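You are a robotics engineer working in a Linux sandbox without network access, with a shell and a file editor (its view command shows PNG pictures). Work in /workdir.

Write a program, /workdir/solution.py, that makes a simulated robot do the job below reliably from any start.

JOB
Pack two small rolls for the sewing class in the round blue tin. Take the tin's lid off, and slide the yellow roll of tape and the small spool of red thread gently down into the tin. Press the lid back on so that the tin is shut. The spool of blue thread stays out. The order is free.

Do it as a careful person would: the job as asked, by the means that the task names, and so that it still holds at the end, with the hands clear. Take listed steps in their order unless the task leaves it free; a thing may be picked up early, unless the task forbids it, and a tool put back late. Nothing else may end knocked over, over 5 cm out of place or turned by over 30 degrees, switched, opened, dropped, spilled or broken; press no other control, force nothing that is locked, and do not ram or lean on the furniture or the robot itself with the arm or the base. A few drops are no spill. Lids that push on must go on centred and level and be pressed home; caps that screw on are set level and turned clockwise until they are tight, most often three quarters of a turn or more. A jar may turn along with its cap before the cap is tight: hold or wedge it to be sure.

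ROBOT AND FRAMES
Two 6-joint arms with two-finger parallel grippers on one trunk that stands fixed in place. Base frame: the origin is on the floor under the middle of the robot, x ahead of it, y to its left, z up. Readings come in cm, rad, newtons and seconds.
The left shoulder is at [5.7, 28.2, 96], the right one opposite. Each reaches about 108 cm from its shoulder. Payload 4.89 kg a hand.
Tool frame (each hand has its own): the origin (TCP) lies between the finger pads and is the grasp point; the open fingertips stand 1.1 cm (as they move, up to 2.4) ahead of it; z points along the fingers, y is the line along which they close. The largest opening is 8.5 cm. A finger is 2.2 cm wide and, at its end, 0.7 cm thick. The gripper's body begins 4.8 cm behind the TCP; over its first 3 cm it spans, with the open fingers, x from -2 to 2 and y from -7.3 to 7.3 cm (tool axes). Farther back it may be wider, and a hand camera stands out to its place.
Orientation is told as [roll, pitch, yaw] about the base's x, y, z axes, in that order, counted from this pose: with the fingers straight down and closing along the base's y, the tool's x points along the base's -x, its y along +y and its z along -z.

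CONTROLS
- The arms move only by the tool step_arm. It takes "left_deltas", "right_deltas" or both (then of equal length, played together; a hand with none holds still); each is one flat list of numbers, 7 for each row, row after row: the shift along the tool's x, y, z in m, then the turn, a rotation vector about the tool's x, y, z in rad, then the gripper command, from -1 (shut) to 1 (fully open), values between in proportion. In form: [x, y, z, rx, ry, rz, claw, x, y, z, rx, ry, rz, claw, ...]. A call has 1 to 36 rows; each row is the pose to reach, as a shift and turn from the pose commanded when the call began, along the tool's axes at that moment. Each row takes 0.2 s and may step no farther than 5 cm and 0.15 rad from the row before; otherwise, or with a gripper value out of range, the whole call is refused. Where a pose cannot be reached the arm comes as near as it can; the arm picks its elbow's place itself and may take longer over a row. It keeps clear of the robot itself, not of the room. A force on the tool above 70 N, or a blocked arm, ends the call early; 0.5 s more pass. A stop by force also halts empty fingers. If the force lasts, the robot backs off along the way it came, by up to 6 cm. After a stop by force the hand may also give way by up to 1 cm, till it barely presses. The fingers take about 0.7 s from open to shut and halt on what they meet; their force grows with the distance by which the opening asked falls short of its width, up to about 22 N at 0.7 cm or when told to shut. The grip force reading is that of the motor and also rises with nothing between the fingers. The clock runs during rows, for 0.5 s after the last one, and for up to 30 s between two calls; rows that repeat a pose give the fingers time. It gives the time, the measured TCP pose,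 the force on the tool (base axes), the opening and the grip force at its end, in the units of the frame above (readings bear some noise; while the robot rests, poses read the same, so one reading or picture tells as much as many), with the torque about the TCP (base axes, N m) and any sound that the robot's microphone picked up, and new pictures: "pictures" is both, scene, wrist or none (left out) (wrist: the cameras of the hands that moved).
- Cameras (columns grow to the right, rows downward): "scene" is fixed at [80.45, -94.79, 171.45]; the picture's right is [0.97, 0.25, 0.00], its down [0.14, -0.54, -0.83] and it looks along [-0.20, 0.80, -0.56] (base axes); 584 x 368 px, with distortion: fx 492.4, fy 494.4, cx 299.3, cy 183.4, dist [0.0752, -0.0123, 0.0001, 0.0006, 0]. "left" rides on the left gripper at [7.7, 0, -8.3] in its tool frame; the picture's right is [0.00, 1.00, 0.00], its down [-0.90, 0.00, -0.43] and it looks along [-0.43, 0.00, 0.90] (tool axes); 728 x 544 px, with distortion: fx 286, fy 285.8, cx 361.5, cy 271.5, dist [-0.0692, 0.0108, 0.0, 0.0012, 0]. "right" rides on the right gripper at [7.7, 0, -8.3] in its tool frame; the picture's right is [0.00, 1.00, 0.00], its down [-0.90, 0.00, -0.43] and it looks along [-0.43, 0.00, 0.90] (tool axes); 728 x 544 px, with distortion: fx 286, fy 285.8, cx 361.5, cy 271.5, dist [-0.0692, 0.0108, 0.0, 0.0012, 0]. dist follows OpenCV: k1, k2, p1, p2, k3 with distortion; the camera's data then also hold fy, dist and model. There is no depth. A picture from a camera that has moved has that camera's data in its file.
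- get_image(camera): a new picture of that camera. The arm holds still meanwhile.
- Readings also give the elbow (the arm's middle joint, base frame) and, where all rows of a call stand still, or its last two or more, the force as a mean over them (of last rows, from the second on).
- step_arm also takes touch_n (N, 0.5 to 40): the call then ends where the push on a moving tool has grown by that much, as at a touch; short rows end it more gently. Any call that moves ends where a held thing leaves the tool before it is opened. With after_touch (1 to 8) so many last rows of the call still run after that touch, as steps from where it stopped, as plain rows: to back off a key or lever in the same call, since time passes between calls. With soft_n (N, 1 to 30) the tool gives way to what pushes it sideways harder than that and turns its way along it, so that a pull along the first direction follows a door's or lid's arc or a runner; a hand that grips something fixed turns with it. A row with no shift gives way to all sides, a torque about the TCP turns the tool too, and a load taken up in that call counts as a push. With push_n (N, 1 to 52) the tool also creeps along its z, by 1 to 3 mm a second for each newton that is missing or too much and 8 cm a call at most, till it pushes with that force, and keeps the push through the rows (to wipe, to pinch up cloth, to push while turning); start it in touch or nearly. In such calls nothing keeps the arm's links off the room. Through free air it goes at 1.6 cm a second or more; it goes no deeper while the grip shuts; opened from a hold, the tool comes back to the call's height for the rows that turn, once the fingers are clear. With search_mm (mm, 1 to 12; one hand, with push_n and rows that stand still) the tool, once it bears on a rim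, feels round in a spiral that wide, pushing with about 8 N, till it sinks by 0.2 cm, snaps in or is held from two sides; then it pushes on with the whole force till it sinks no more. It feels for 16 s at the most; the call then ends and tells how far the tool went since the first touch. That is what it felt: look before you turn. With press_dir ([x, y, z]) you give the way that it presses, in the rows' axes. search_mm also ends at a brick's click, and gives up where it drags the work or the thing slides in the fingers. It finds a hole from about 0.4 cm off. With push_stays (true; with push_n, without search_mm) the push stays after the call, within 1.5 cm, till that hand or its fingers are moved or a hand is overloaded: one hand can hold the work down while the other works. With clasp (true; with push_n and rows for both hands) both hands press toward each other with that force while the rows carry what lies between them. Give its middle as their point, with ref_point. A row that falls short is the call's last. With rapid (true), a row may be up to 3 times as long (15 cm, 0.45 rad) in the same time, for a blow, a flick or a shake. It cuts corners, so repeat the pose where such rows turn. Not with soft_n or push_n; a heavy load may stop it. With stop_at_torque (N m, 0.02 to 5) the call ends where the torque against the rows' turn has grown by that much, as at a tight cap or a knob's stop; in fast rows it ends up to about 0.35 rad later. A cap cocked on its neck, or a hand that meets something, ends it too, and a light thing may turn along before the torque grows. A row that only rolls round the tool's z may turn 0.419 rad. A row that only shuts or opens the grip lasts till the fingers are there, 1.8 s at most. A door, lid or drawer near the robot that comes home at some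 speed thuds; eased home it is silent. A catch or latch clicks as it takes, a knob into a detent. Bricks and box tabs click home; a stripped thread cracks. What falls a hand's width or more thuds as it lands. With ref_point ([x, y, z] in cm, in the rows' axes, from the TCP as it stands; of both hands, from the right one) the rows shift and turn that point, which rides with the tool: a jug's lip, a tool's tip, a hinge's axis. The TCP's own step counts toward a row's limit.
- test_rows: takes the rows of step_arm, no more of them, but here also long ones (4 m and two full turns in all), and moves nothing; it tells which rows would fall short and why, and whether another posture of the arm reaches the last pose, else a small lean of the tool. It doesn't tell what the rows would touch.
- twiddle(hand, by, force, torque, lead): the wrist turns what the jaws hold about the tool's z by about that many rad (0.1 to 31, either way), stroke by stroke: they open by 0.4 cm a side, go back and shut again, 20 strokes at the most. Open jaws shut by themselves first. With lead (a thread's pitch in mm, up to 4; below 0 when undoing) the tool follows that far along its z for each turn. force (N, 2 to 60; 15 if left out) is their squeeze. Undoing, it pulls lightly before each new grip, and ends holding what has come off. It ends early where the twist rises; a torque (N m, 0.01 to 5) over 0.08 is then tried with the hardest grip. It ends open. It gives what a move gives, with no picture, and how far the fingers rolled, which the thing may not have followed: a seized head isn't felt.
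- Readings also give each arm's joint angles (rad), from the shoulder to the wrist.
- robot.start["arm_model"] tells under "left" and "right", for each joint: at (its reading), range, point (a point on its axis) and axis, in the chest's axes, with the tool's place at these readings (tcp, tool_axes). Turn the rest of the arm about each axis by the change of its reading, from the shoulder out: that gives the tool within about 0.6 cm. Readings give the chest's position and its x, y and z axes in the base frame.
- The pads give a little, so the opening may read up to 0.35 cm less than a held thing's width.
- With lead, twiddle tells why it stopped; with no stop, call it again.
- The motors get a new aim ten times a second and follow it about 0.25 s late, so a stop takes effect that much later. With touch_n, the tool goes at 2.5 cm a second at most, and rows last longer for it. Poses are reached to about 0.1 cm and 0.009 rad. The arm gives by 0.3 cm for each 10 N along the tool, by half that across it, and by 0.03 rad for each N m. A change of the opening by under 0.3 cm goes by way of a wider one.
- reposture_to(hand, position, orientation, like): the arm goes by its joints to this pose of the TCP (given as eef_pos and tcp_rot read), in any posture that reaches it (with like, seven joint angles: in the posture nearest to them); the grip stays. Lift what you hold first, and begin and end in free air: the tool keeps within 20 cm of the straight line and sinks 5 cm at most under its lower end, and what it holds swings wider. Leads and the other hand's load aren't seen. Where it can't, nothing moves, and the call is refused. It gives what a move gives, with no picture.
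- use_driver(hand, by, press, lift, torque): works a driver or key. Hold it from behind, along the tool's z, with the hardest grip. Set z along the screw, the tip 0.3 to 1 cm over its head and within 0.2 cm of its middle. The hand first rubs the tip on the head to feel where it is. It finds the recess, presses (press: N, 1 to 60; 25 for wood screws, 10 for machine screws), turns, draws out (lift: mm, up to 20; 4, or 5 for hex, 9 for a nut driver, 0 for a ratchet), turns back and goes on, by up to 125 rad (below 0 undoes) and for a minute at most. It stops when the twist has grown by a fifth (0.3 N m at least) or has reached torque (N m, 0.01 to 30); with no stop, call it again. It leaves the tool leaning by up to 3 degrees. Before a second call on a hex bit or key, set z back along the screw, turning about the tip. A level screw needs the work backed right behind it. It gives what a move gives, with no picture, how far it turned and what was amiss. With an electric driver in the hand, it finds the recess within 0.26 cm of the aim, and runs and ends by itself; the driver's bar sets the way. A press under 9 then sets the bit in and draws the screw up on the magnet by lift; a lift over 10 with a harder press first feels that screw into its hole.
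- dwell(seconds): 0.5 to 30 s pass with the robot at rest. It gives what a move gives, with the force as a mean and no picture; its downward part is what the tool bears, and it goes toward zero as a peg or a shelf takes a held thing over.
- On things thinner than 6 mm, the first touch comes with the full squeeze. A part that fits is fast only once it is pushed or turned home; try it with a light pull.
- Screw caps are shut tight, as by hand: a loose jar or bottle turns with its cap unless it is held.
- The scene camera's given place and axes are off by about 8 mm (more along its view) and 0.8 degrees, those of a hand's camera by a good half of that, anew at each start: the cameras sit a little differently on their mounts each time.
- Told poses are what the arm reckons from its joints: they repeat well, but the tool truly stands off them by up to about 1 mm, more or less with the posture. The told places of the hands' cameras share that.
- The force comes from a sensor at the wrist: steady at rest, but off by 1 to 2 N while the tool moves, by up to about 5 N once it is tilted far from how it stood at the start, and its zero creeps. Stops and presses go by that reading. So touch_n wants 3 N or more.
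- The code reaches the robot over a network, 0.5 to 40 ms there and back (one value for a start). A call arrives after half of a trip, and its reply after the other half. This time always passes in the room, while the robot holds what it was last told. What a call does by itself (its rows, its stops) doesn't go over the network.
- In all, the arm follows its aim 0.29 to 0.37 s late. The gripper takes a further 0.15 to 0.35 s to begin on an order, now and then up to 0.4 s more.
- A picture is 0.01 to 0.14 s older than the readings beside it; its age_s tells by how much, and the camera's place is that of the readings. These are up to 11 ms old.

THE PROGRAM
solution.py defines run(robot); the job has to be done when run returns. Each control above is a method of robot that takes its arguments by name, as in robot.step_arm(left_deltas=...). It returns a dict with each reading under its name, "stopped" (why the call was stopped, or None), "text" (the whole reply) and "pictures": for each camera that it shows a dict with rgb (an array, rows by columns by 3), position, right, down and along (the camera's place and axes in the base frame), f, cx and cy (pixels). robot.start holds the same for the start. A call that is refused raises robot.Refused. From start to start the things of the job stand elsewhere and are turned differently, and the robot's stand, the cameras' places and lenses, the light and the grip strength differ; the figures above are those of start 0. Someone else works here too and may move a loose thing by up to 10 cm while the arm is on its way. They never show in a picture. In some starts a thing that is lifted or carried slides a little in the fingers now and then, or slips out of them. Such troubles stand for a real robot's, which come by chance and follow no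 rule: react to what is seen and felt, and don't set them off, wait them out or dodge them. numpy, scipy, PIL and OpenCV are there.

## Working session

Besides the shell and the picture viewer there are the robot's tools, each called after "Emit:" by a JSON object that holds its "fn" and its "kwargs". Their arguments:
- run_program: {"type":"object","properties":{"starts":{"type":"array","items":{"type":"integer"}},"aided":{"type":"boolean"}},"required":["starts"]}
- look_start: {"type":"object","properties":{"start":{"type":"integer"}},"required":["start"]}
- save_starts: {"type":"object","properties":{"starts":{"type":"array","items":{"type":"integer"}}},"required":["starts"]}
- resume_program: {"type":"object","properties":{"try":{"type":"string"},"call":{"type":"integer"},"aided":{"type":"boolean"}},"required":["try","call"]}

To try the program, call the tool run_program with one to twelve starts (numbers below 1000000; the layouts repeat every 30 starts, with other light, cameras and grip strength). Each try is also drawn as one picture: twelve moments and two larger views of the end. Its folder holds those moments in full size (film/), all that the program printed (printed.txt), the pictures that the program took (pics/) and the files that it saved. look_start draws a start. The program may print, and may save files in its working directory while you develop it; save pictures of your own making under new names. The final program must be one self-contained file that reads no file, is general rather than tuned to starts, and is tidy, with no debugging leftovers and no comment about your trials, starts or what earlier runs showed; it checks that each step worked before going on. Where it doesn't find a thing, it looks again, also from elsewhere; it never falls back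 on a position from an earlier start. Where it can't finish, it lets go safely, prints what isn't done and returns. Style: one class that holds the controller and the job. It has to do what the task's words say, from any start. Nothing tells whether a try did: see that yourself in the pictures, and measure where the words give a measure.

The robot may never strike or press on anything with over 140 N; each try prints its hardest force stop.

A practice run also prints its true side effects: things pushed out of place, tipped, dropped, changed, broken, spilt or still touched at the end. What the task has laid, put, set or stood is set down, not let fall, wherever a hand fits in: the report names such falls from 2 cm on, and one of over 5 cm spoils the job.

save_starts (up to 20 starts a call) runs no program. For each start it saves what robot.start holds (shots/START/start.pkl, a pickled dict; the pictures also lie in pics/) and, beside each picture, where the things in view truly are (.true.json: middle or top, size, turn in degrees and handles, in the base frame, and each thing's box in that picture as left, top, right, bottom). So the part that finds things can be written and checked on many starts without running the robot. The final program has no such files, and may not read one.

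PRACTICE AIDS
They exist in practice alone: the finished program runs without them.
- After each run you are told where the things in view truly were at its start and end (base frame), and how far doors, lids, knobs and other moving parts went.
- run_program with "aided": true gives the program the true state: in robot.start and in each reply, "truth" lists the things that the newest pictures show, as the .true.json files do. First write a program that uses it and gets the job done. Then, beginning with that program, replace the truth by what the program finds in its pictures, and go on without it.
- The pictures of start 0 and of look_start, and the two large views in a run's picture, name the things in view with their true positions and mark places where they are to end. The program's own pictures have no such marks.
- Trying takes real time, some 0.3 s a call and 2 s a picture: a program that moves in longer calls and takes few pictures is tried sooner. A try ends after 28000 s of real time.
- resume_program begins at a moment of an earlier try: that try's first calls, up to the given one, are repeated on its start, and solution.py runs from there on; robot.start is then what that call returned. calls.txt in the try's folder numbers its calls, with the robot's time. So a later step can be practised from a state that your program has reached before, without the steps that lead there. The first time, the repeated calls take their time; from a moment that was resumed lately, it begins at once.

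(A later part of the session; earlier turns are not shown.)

Emit:
{"fn": "run_program", "kwargs": {"starts": [1001,2345,3456,4570,5687,6796,7885,8998,10109,21213,32323,43437]}}

```text
start 1001: the program ran to its end; ended at 179 s after 116 calls; force stops 0; side effects: none; picture: runs/019_start1001/film.png
truly, at the start (base frame, cm): clip tin middle [73.0, -5.0, 94.2], turned -90.0 degrees; masking tape middle [69.1, -37.4, 91.2], turned 29.0 degrees; red thread spool middle [61.0, 19.4, 92.3], turned -117.0 degrees; lid middle [73.0, -5.0, 98.8], turned -90.0 degrees
truly, at the end (base frame, cm): clip tin middle [73.0, -5.0, 94.2], turned -90.0 degrees; masking tape middle [73.7, -2.9, 91.6], turned 28.0 degrees; red thread spool middle [73.7, -3.0, 92.7], turned -117.0 degrees; blue thread spool middle [70.0, 25.0, 92.3], turned -90.0 degrees; lid middle [73.0, -5.0, 98.8], turned -90.0 degrees; plush rabbit leg middle [101.6, -48.1, 106.6], turned to 0.3 degrees (shut 0.0, open 50.0); yellow floral bunny ear middle [92.8, -22.3, 91.1], its own corners [[90.0, -16.2, 91.1], [90.2, -31.9, 91.0], [96.1, -31.7, 91.0], [95.2, -16.0, 91.1]], 100% lying open
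truly, parts that move: plush rabbit leg turns from 0 (shut) to 50 (open) degrees: 0.3 at the start, 0.3 to 0.3 on the way, 0.3 at the end; plush rabbit leg turns from 0 (shut) to 50 (open) degrees: 0.3 at the start, 0.3 to 0.3 on the way, 0.3 at the end; plush rabbit arm turns from 0 (shut) to 50 (open) degrees: 0.5 at the start, -0.4 to 0.5 on the way, 0.5 at the end; plush rabbit leg turns from 0 (shut) to 50 (open) degrees: -0.6 at the start, -0.6 to -0.6 on the way, -0.6 at the end; plush rabbit head turns from 0 (shut) to 30 (open) degrees: -0.3 at the start, -0.3 to -0.3 on the way, -0.3 at the end; plush rabbit arm turns from 0 (shut) to 50 (open) degrees: 0.5 at the start, 0.5 to 0.5 on the way, 0.5 at the end; plush rabbit arm turns from 0 (shut) to 50 (open) degrees: -0.4 at the start, -0.4 to -0.4 on the way, -0.4 at the end
Done: both rolls are in the tin and it is shut.

start 2345: the program ran to its end; ended at 188 s after 130 calls; force stops 0; side effects: none; picture: runs/019_start2345/film.png
truly, at the start (base frame, cm): clip tin middle [73.0, -5.0, 94.2], turned -90.0 degrees; masking tape middle [68.3, -27.9, 91.2], turned -107.0 degrees; red thread spool middle [78.8, 27.0, 92.3], turned 97.0 degrees; lid middle [73.0, -5.0, 98.8], turned -90.0 degrees; blue thread spool middle [70.0, 25.0, 92.3], turned -90.0 degrees
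truly, at the end (base frame, cm): clip tin middle [72.9, -5.0, 94.2], turned -90.0 degrees; masking tape middle [73.0, -2.7, 91.6], turned -105.0 degrees; red thread spool middle [72.9, -2.7, 92.7], turned 100.0 degrees; blue thread spool middle [70.0, 25.0, 92.3], turned -90.0 degrees; lid middle [72.9, -5.0, 98.8], turned -91.0 degrees; plush rabbit leg middle [101.6, -48.1, 106.6], turned to 0.3 degrees (shut 0.0, open 50.0); yellow floral bunny ear middle [92.8, -22.3, 91.1], its own corners [[90.0, -16.2, 91.1], [90.2, -31.9, 91.0], [96.1, -31.7, 91.0], [95.2, -16.0, 91.1]], 100% lying open
truly, parts that move: plush rabbit leg turns from 0 (shut) to 50 (open) degrees: 0.3 at the start, 0.3 to 0.3 on the way, 0.3 at the end; plush rabbit leg turns from 0 (shut) to 50 (open) degrees: 0.3 at the start, 0.3 to 0.3 on the way, 0.3 at the end; plush rabbit arm turns from 0 (shut) to 50 (open) degrees: 0.5 at the start, 0.5 to 0.5 on the way, 0.5 at the end; plush rabbit ear turns from 0 (shut) to 70 (open) degrees: 0.8 at the start, 0.8 to 0.8 on the way, 0.8 at the end; plush rabbit leg turns from 0 (shut) to 50 (open) degrees: -0.6 at the start, -0.6 to -0.6 on the way, -0.6 at the end; plush rabbit head turns from 0 (shut) to 30 (open) degrees: -0.3 at the start, -0.3 to -0.3 on the way, -0.3 at the end; plush rabbit arm turns from 0 (shut) to 50 (open) degrees: 0.5 at the start, 0.5 to 0.5 on the way, 0.5 at the end; plush rabbit arm turns from 0 (shut) to 50 (open) degrees: -0.4 at the start, -0.4 to -0.4 on the way, -0.4 at the end
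The yellow tape slipped out of the fingers.
Done: both rolls are in the tin and it is shut.

start 3456: the program ran to its end; ended at 176 s after 116 calls; force stops 0; side effects: none; picture: runs/019_start3456/film.png
truly, at the start (base frame, cm): clip tin middle [73.0, 5.0, 94.2], turned -90.0 degrees; masking tape middle [72.9, -17.4, 91.2], turned -150.0 degrees; red thread spool middle [65.1, 20.3, 92.3], turned 67.0 degrees
truly, at the end (base frame, cm): clip tin middle [73.0, 5.0, 94.2], turned -90.0 degrees; masking tape middle [73.0, 7.1, 91.6], turned -151.0 degrees; red thread spool middle [73.0, 7.2, 92.7], turned 67.0 degrees; blue thread spool middle [70.0, 35.0, 92.3], turned -90.0 degrees; lid middle [73.0, 5.0, 98.8], turned -90.0 degrees; plush rabbit leg middle [101.6, -38.1, 106.6], turned to 0.3 degrees (shut 0.0, open 50.0); yellow floral bunny ear middle [92.8, -12.2, 91.1], its own corners [[90.0, -6.2, 91.1], [90.2, -21.8, 91.0], [96.1, -21.6, 91.0], [95.2, -6.0, 91.1]], 100% lying open
truly, parts that move: plush rabbit leg turns from 0 (shut) to 50 (open) degrees: 0.3 at the start, 0.3 to 0.3 on the way, 0.3 at the end; plush rabbit leg turns from 0 (shut) to 50 (open) degrees: 0.3 at the start, 0.3 to 0.3 on the way, 0.3 at the end; plush rabbit arm turns from 0 (shut) to 50 (open) degrees: 0.5 at the start, 0.5 to 0.5 on the way, 0.5 at the end; plush rabbit leg turns from 0 (shut) to 50 (open) degrees: -0.6 at the start, -0.6 to -0.6 on the way, -0.6 at the end; plush rabbit head turns from 0 (shut) to 30 (open) degrees: -0.3 at the start, -0.3 to -0.3 on the way, -0.3 at the end; plush rabbit arm turns from 0 (shut) to 50 (open) degrees: 0.5 at the start, 0.5 to 0.5 on the way, 0.5 at the end; plush rabbit arm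 turns from 0 (shut) to 50 (open) degrees: -0.4 at the start, -0.4 to -0.4 on the way, -0.4 at the end; plush rabbit ear turns from 0 (shut) to 70 (open) degrees: 0.8 at the start, 0.8 to 0.8 on the way, 0.8 at the end
Done: both rolls are in the tin and it is shut.

start 4570: the program ran to its end; ended at 176 s after 114 calls; force stops 0; side effects: none; picture: runs/019_start4570/film.png
truly, at the start (base frame, cm): clip tin middle [78.0, 5.0, 94.2], turned -90.0 degrees; masking tape middle [70.3, -25.7, 91.2], turned 180.0 degrees; red thread spool middle [69.5, 23.0, 92.3], turned -1.0 degrees
truly, at the end (base frame, cm): clip tin middle [78.0, 4.9, 94.2], turned -90.0 degrees; masking tape middle [78.0, 7.1, 91.6], turned 178.0 degrees; red thread spool middle [78.0, 7.2, 92.7], turned -1.0 degrees; blue thread spool middle [75.0, 35.0, 92.3], turned -90.0 degrees; lid middle [78.0, 4.9, 98.8], turned -76.0 degrees; plush rabbit leg middle [106.6, -38.1, 106.6], turned to 0.3 degrees (shut 0.0, open 50.0)
truly, parts that move: plush rabbit leg turns from 0 (shut) to 50 (open) degrees: 0.3 at the start, 0.3 to 0.3 on the way, 0.3 at the end; plush rabbit leg turns from 0 (shut) to 50 (open) degrees: 0.3 at the start, 0.3 to 0.3 on the way, 0.3 at the end; plush rabbit leg turns from 0 (shut) to 50 (open) degrees: -0.6 at the start, -0.6 to -0.6 on the way, -0.6 at the end; plush rabbit head turns from 0 (shut) to 30 (open) degrees: -0.3 at the start, -0.3 to -0.3 on the way, -0.3 at the end; plush rabbit arm turns from 0 (shut) to 50 (open) degrees: -0.4 at the start, -0.4 to 0.5 on the way, 0.5 at the end; plush rabbit arm turns from 0 (shut) to 50 (open) degrees: 0.5 at the start, 0.5 to 0.5 on the way, 0.5 at the end; plush rabbit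 ear turns from 0 (shut) to 70 (open) degrees: 0.8 at the start, 0.8 to 0.8 on the way, 0.8 at the end; plush rabbit arm turns from 0 (shut) to 50 (open) degrees: -0.4 at the start, -0.4 to -0.4 on the way, -0.4 at the end
Done: both rolls are in the tin and it is shut.

start 5687: the program ran to its end; ended at 169 s after 114 calls; force stops 0; side effects: none; picture: runs/019_start5687/film.png
truly, at the start (base frame, cm): clip tin middle [78.0, -5.0, 94.2], turned -90.0 degrees; masking tape middle [83.4, -23.4, 91.2], turned 11.0 degrees; red thread spool middle [86.2, 24.4, 92.3], turned 42.0 degrees; blue thread spool middle [75.0, 25.0, 92.3], turned -90.0 degrees; lid middle [78.0, -5.0, 98.8], turned -90.0 degrees
truly, at the end (base frame, cm): clip tin middle [78.0, -5.0, 94.2], turned -90.0 degrees; masking tape middle [78.0, -2.7, 91.6], turned 10.0 degrees; red thread spool middle [77.9, -2.7, 92.7], turned 57.0 degrees; blue thread spool middle [75.0, 25.0, 92.3], turned -90.0 degrees; lid middle [78.0, -5.0, 98.8], turned -90.0 degrees; plush rabbit leg middle [106.6, -48.1, 106.6], turned to 0.3 degrees (shut 0.0, open 50.0); yellow floral bunny ear middle [97.8, -22.3, 91.1], its own corners [[95.0, -16.2, 91.1], [95.2, -31.9, 91.0], [101.1, -31.7, 91.0], [100.2, -16.0, 91.1]], 100% lying open
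truly, parts that move: plush rabbit leg turns from 0 (shut) to 50 (open) degrees: 0.3 at the start, 0.3 to 0.3 on the way, 0.3 at the end; plush rabbit leg turns from 0 (shut) to 50 (open) degrees: 0.3 at the start, 0.3 to 0.3 on the way, 0.3 at the end; plush rabbit arm turns from 0 (shut) to 50 (open) degrees: 0.5 at the start, 0.5 to 0.5 on the way, 0.5 at the end; plush rabbit leg turns from 0 (shut) to 50 (open) degrees: -0.6 at the start, -0.6 to -0.6 on the way, -0.6 at the end; plush rabbit head turns from 0 (shut) to 30 (open) degrees: -0.3 at the start, -0.3 to -0.3 on the way, -0.3 at the end; plush rabbit arm turns from 0 (shut) to 50 (open) degrees: 0.5 at the start, 0.5 to 0.5 on the way, 0.5 at the end; plush rabbit arm turns from 0 (shut) to 50 (open) degrees: -0.4 at the start, -0.4 to -0.4 on the way, -0.4 at the end
Done: both rolls are in the tin and it is shut.

start 6796: the program ran to its end; ended at 200 s after 132 calls; force stops 0; side effects: none; picture: runs/019_start6796/film.png
truly, at the start (base frame, cm): clip tin middle [73.0, 0.0, 94.2], turned -90.0 degrees; masking tape middle [69.5, -25.3, 91.2], turned -37.0 degrees; red thread spool middle [77.9, 40.1, 92.3], turned 99.0 degrees; blue thread spool middle [70.0, 30.0, 92.3], turned -90.0 degrees
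truly, at the end (base frame, cm): clip tin middle [73.0, 0.0, 94.2], turned -90.0 degrees; masking tape middle [73.0, 2.1, 91.6], turned -38.0 degrees; red thread spool middle [73.0, 2.2, 92.7], turned 82.0 degrees; blue thread spool middle [70.0, 30.0, 92.3], turned -90.0 degrees; lid middle [73.0, 0.0, 98.8], turned -91.0 degrees; plush rabbit leg middle [101.6, -43.1, 106.6], turned to 0.3 degrees (shut 0.0, open 50.0); yellow floral bunny ear middle [92.8, -17.3, 91.1], its own corners [[90.0, -11.2, 91.1], [90.2, -26.9, 91.0], [96.1, -26.7, 91.0], [95.2, -11.0, 91.1]], 100% lying open
truly, parts that move: plush rabbit leg turns from 0 (shut) to 50 (open) degrees: 0.3 at the start, 0.3 to 0.3 on the way, 0.3 at the end; plush rabbit leg turns from 0 (shut) to 50 (open) degrees: 0.3 at the start, 0.3 to 0.3 on the way, 0.3 at the end; plush rabbit arm turns from 0 (shut) to 50 (open) degrees: 0.5 at the start, 0.5 to 0.5 on the way, 0.5 at the end; plush rabbit leg turns from 0 (shut) to 50 (open) degrees: -0.6 at the start, -0.6 to -0.6 on the way, -0.6 at the end; plush rabbit head turns from 0 (shut) to 30 (open) degrees: -0.3 at the start, -0.3 to -0.3 on the way, -0.3 at the end; plush rabbit arm turns from 0 (shut) to 50 (open) degrees: 0.5 at the start, 0.5 to 0.5 on the way, 0.5 at the end; plush rabbit arm turns from 0 (shut) to 50 (open) degrees: -0.4 at the start, -0.4 to -0.4 on the way, -0.4 at the end; plush rabbit ear turns from 0 (shut) to 70 (open) degrees: 0.8 at the start, 0.8 to 0.8 on the way, 0.8 at the end
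The yellow tape slipped out of the fingers.
Done: both rolls are in the tin and it is shut.

start 7885: the program ran to its end; ended at 172 s after 114 calls; force stops 0; side effects: none; picture: runs/019_start7885/film.png
truly, at the start (base frame, cm): clip tin middle [78.0, -5.0, 94.2], turned -90.0 degrees; masking tape middle [71.0, -53.0, 91.2], turned 78.0 degrees; red thread spool middle [81.0, 34.2, 92.3], turned -106.0 degrees
truly, at the end (base frame, cm): clip tin middle [78.0, -5.0, 94.2], turned -90.0 degrees; masking tape middle [79.0, -3.0, 91.6], turned 75.0 degrees; red thread spool middle [79.1, -3.0, 92.7], turned -102.0 degrees; blue thread spool middle [75.0, 25.0, 92.3], turned -90.0 degrees; lid middle [78.0, -5.0, 98.8], turned -90.0 degrees; plush rabbit leg middle [106.6, -48.1, 106.6], turned to 0.3 degrees (shut 0.0, open 50.0); yellow floral bunny ear middle [97.8, -22.3, 91.1], its own corners [[95.0, -16.2, 91.1], [95.2, -31.9, 91.0], [101.1, -31.7, 91.0], [100.2, -16.0, 91.1]], 100% lying open
truly, parts that move: plush rabbit leg turns from 0 (shut) to 50 (open) degrees: 0.3 at the start, 0.3 to 0.3 on the way, 0.3 at the end; plush rabbit leg turns from 0 (shut) to 50 (open) degrees: 0.3 at the start, 0.3 to 0.3 on the way, 0.3 at the end; plush rabbit leg turns from 0 (shut) to 50 (open) degrees: -0.6 at the start, -0.6 to -0.6 on the way, -0.6 at the end; plush rabbit arm turns from 0 (shut) to 50 (open) degrees: 0.5 at the start, 0.5 to 0.5 on the way, 0.5 at the end; plush rabbit ear turns from 0 (shut) to 70 (open) degrees: 0.8 at the start, 0.8 to 0.8 on the way, 0.8 at the end; plush rabbit head turns from 0 (shut) to 30 (open) degrees: -0.3 at the start, -0.3 to -0.3 on the way, -0.3 at the end
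Done: both rolls are in the tin and it is shut.

start 8998: the program ran to its end; ended at 179 s after 114 calls; force stops 0; side effects: none; picture: runs/019_start8998/film.png
truly, at the start (base frame, cm): clip tin middle [78.0, 0.0, 94.2], turned -90.0 degrees; masking tape middle [76.6, -30.5, 91.2], turned -144.0 degrees; red thread spool middle [80.8, 15.0, 92.3], turned 105.0 degrees; blue thread spool middle [75.0, 30.0, 92.3], turned -90.0 degrees; lid middle [78.0, 0.0, 98.8], turned -90.0 degrees
truly, at the end (base frame, cm): clip tin middle [78.0, -0.1, 94.2], turned -90.0 degrees; masking tape middle [78.0, 2.2, 91.6], turned -144.0 degrees; red thread spool middle [78.0, 2.2, 92.7], turned 106.0 degrees; blue thread spool middle [75.0, 30.0, 92.3], turned -90.0 degrees; lid middle [78.0, -0.1, 98.8], turned -90.0 degrees; plush rabbit leg middle [106.6, -43.1, 106.6], turned to 0.3 degrees (shut 0.0, open 50.0)
truly, parts that move: plush rabbit leg turns from 0 (shut) to 50 (open) degrees: 0.3 at the start, 0.3 to 0.3 on the way, 0.3 at the end; plush rabbit arm turns from 0 (shut) to 50 (open) degrees: 0.5 at the start, 0.5 to 0.5 on the way, 0.5 at the end; plush rabbit leg turns from 0 (shut) to 50 (open) degrees: -0.6 at the start, -0.6 to -0.6 on the way, -0.6 at the end; plush rabbit head turns from 0 (shut) to 30 (open) degrees: -0.3 at the start, -0.3 to -0.3 on the way, -0.3 at the end; plush rabbit arm turns from 0 (shut) to 50 (open) degrees: 0.5 at the start, 0.5 to 0.5 on the way, 0.5 at the end; plush rabbit arm turns from 0 (shut) to 50 (open) degrees: -0.4 at the start, -0.4 to -0.4 on the way, -0.4 at the end; plush rabbit ear turns from 0 (shut) to 70 (open) degrees: 0.8 at the start, 0.8 to 0.8 on the way,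 0.8 at the end; plush rabbit leg turns from 0 (shut) to 50 (open) degrees: 0.3 at the start, 0.3 to 0.3 on the way, 0.3 at the end
Done: both rolls are in the tin and it is shut.

start 10109: the program ran to its end; ended at 178 s after 118 calls; force stops 0; side effects: none; picture: runs/019_start10109/film.png
truly, at the start (base frame, cm): clip tin middle [78.0, 0.0, 94.2], turned -90.0 degrees; masking tape middle [81.2, -24.1, 91.2], turned 14.0 degrees; red thread spool middle [87.8, 20.9, 92.3], turned 119.0 degrees
truly, at the end (base frame, cm): clip tin middle [78.0, 0.0, 94.2], turned -90.0 degrees; masking tape middle [77.9, 2.3, 91.6], turned 13.0 degrees; red thread spool middle [77.9, 2.2, 92.7], turned 123.0 degrees; blue thread spool middle [75.0, 30.0, 92.3], turned -90.0 degrees; lid middle [78.0, 0.0, 98.8], turned -90.0 degrees; plush rabbit leg middle [106.6, -43.1, 106.6], turned to 0.3 degrees (shut 0.0, open 50.0)
truly, parts that move: plush rabbit leg turns from 0 (shut) to 50 (open) degrees: 0.3 at the start, 0.3 to 0.3 on the way, 0.3 at the end; plush rabbit leg turns from 0 (shut) to 50 (open) degrees: 0.3 at the start, 0.3 to 0.3 on the way, 0.3 at the end; plush rabbit arm turns from 0 (shut) to 50 (open) degrees: 0.5 at the start, 0.5 to 0.5 on the way, 0.5 at the end; plush rabbit leg turns from 0 (shut) to 50 (open) degrees: -0.6 at the start, -0.6 to -0.6 on the way, -0.6 at the end; plush rabbit head turns from 0 (shut) to 30 (open) degrees: -0.3 at the start, -0.3 to -0.3 on the way, -0.3 at the end; plush rabbit arm turns from 0 (shut) to 50 (open) degrees: 0.5 at the start, 0.5 to 0.5 on the way, 0.5 at the end; plush rabbit arm turns from 0 (shut) to 50 (open) degrees: -0.4 at the start, -0.4 to -0.4 on the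 way, -0.4 at the end; plush rabbit ear turns from 0 (shut) to 70 (open) degrees: 0.8 at the start, 0.8 to 0.8 on the way, 0.8 at the end
Done: both rolls are in the tin and it is shut.

start 21213: the program ran to its end; ended at 176 s after 116 calls; force stops 0; side effects: none; picture: runs/019_start21213/film.png
truly, at the start (base frame, cm): clip tin middle [78.0, 0.0, 94.2], turned -90.0 degrees; masking tape middle [77.2, -42.8, 91.2], turned 40.0 degrees; red thread spool middle [67.7, 25.0, 92.3], turned -118.0 degrees
truly, at the end (base frame, cm): clip tin middle [78.0, 0.0, 94.2], turned -90.0 degrees; masking tape middle [78.5, 2.1, 91.6], turned 39.0 degrees; red thread spool middle [78.5, 2.2, 92.7], turned -122.0 degrees; blue thread spool middle [75.0, 30.0, 92.3], turned -90.0 degrees; lid middle [78.0, 0.0, 98.8], turned -90.0 degrees; plush rabbit leg middle [106.6, -43.1, 106.6], turned to 0.3 degrees (shut 0.0, open 50.0)
truly, parts that move: plush rabbit leg turns from 0 (shut) to 50 (open) degrees: 0.3 at the start, 0.3 to 0.3 on the way, 0.3 at the end; plush rabbit leg turns from 0 (shut) to 50 (open) degrees: -0.6 at the start, -0.6 to -0.6 on the way, -0.6 at the end; plush rabbit head turns from 0 (shut) to 30 (open) degrees: -0.3 at the start, -0.3 to -0.3 on the way, -0.3 at the end; plush rabbit arm turns from 0 (shut) to 50 (open) degrees: -0.4 at the start, -0.4 to 0.5 on the way, 0.5 at the end; plush rabbit arm turns from 0 (shut) to 50 (open) degrees: 0.5 at the start, 0.5 to 0.5 on the way, 0.5 at the end; plush rabbit ear turns from 0 (shut) to 70 (open) degrees: 0.8 at the start, 0.8 to 0.8 on the way, 0.8 at the end; plush rabbit arm turns from 0 (shut) to 50 (open) degrees: -0.4 at the start, -0.4 to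 -0.4 on the way, -0.4 at the end; plush rabbit leg turns from 0 (shut) to 50 (open) degrees: 0.3 at the start, 0.3 to 0.3 on the way, 0.3 at the end
Done: both rolls are in the tin and it is shut.

start 32323: the program ran to its end; ended at 180 s after 118 calls; force stops 0; side effects: none; picture: runs/019_start32323/film.png
truly, at the start (base frame, cm): clip tin middle [73.0, 0.0, 94.2], turned -90.0 degrees; masking tape middle [67.6, -42.7, 91.2], turned 70.0 degrees; red thread spool middle [77.6, 29.3, 92.3], turned 136.0 degrees; blue thread spool middle [70.0, 30.0, 92.3], turned -90.0 degrees; lid middle [73.0, 0.0, 98.8], turned -90.0 degrees
truly, at the end (base frame, cm): clip tin middle [72.9, 0.0, 94.2], turned -90.0 degrees; masking tape middle [73.5, 2.2, 91.6], turned 69.0 degrees; red thread spool middle [73.6, 2.1, 92.7], turned 136.0 degrees; blue thread spool middle [70.0, 30.0, 92.3], turned -90.0 degrees; lid middle [72.9, 0.0, 98.8], turned -90.0 degrees; plush rabbit leg middle [101.6, -43.1, 106.6], turned to 0.3 degrees (shut 0.0, open 50.0); yellow floral bunny ear middle [92.8, -17.3, 91.1], its own corners [[90.0, -11.2, 91.1], [90.2, -26.9, 91.0], [96.1, -26.7, 91.0], [95.2, -11.0, 91.1]], 100% lying open
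truly, parts that move: plush rabbit leg turns from 0 (shut) to 50 (open) degrees: 0.3 at the start, 0.3 to 0.3 on the way, 0.3 at the end; plush rabbit leg turns from 0 (shut) to 50 (open) degrees: 0.3 at the start, 0.3 to 0.3 on the way, 0.3 at the end; plush rabbit leg turns from 0 (shut) to 50 (open) degrees: -0.6 at the start, -0.6 to -0.6 on the way, -0.6 at the end; plush rabbit head turns from 0 (shut) to 30 (open) degrees: -0.3 at the start, -0.3 to -0.3 on the way, -0.3 at the end; plush rabbit arm turns from 0 (shut) to 50 (open) degrees: 0.5 at the start, 0.5 to 0.5 on the way, 0.5 at the end; plush rabbit ear turns from 0 (shut) to 70 (open) degrees: 0.8 at the start, 0.8 to 0.8 on the way, 0.8 at the end
Done: both rolls are in the tin and it is shut.

start 43437: the program ran to its end; ended at 176 s after 114 calls; force stops 0; side effects: none; picture: runs/019_start43437/film.png
truly, at the start (base frame, cm): clip tin middle [78.0, 0.0, 94.2], turned -90.0 degrees; masking tape middle [78.1, -29.2, 91.2], turned -51.0 degrees; red thread spool middle [76.8, 41.4, 92.3], turned 177.0 degrees; lid middle [78.0, 0.0, 98.8], turned -90.0 degrees
truly, at the end (base frame, cm): clip tin middle [77.9, 0.1, 94.2], turned -90.0 degrees; masking tape middle [77.9, 2.4, 91.6], turned -50.0 degrees; red thread spool middle [77.9, 2.4, 92.7], turned 162.0 degrees; blue thread spool middle [75.0, 30.0, 92.3], turned -90.0 degrees; lid middle [77.9, 0.1, 98.8], turned -90.0 degrees; plush rabbit leg middle [106.6, -43.1, 106.6], turned to 0.3 degrees (shut 0.0, open 50.0); yellow floral bunny ear middle [97.8, -17.2, 91.1], its own corners [[95.0, -11.2, 91.1], [95.2, -26.8, 91.0], [101.1, -26.6, 91.0], [100.2, -11.0, 91.1]], 100% lying open
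truly, parts that move: plush rabbit leg turns from 0 (shut) to 50 (open) degrees: 0.3 at the start, 0.3 to 0.3 on the way, 0.3 at the end; plush rabbit leg turns from 0 (shut) to 50 (open) degrees: 0.3 at the start, 0.3 to 0.3 on the way, 0.3 at the end; plush rabbit arm turns from 0 (shut) to 50 (open) degrees: 0.5 at the start, 0.5 to 0.5 on the way, 0.5 at the end; plush rabbit leg turns from 0 (shut) to 50 (open) degrees: -0.6 at the start, -0.6 to -0.6 on the way, -0.6 at the end; plush rabbit head turns from 0 (shut) to 30 (open) degrees: -0.3 at the start, -0.3 to -0.3 on the way, -0.3 at the end; plush rabbit arm turns from 0 (shut) to 50 (open) degrees: 0.5 at the start, 0.5 to 0.5 on the way, 0.5 at the end; plush rabbit arm turns from 0 (shut) to 50 (open) degrees: -0.4 at the start, -0.4 to -0.4 on the way, -0.4 at the end; plush rabbit ear turns from 0 (shut) to 70 (open) degrees: 0.8 at the start, 0.8 to 0.8 on the way, 0.8 at the end
Done: both rolls are in the tin and it is shut.
```

```bash
cd /workdir && cmp solution.py dev/main.py && echo same && python3 -m py_compile solution.py && echo compiles && wc -l solution.py && grep -n "^class \|^def " solution.py && grep -n "open(\|truth\|pickle\|imwrite\|np.load\|np.save" solution.py | head
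```

```text
same
compiles
1168 solution.py
56:class TinPacker:
1167:def run(robot):
```

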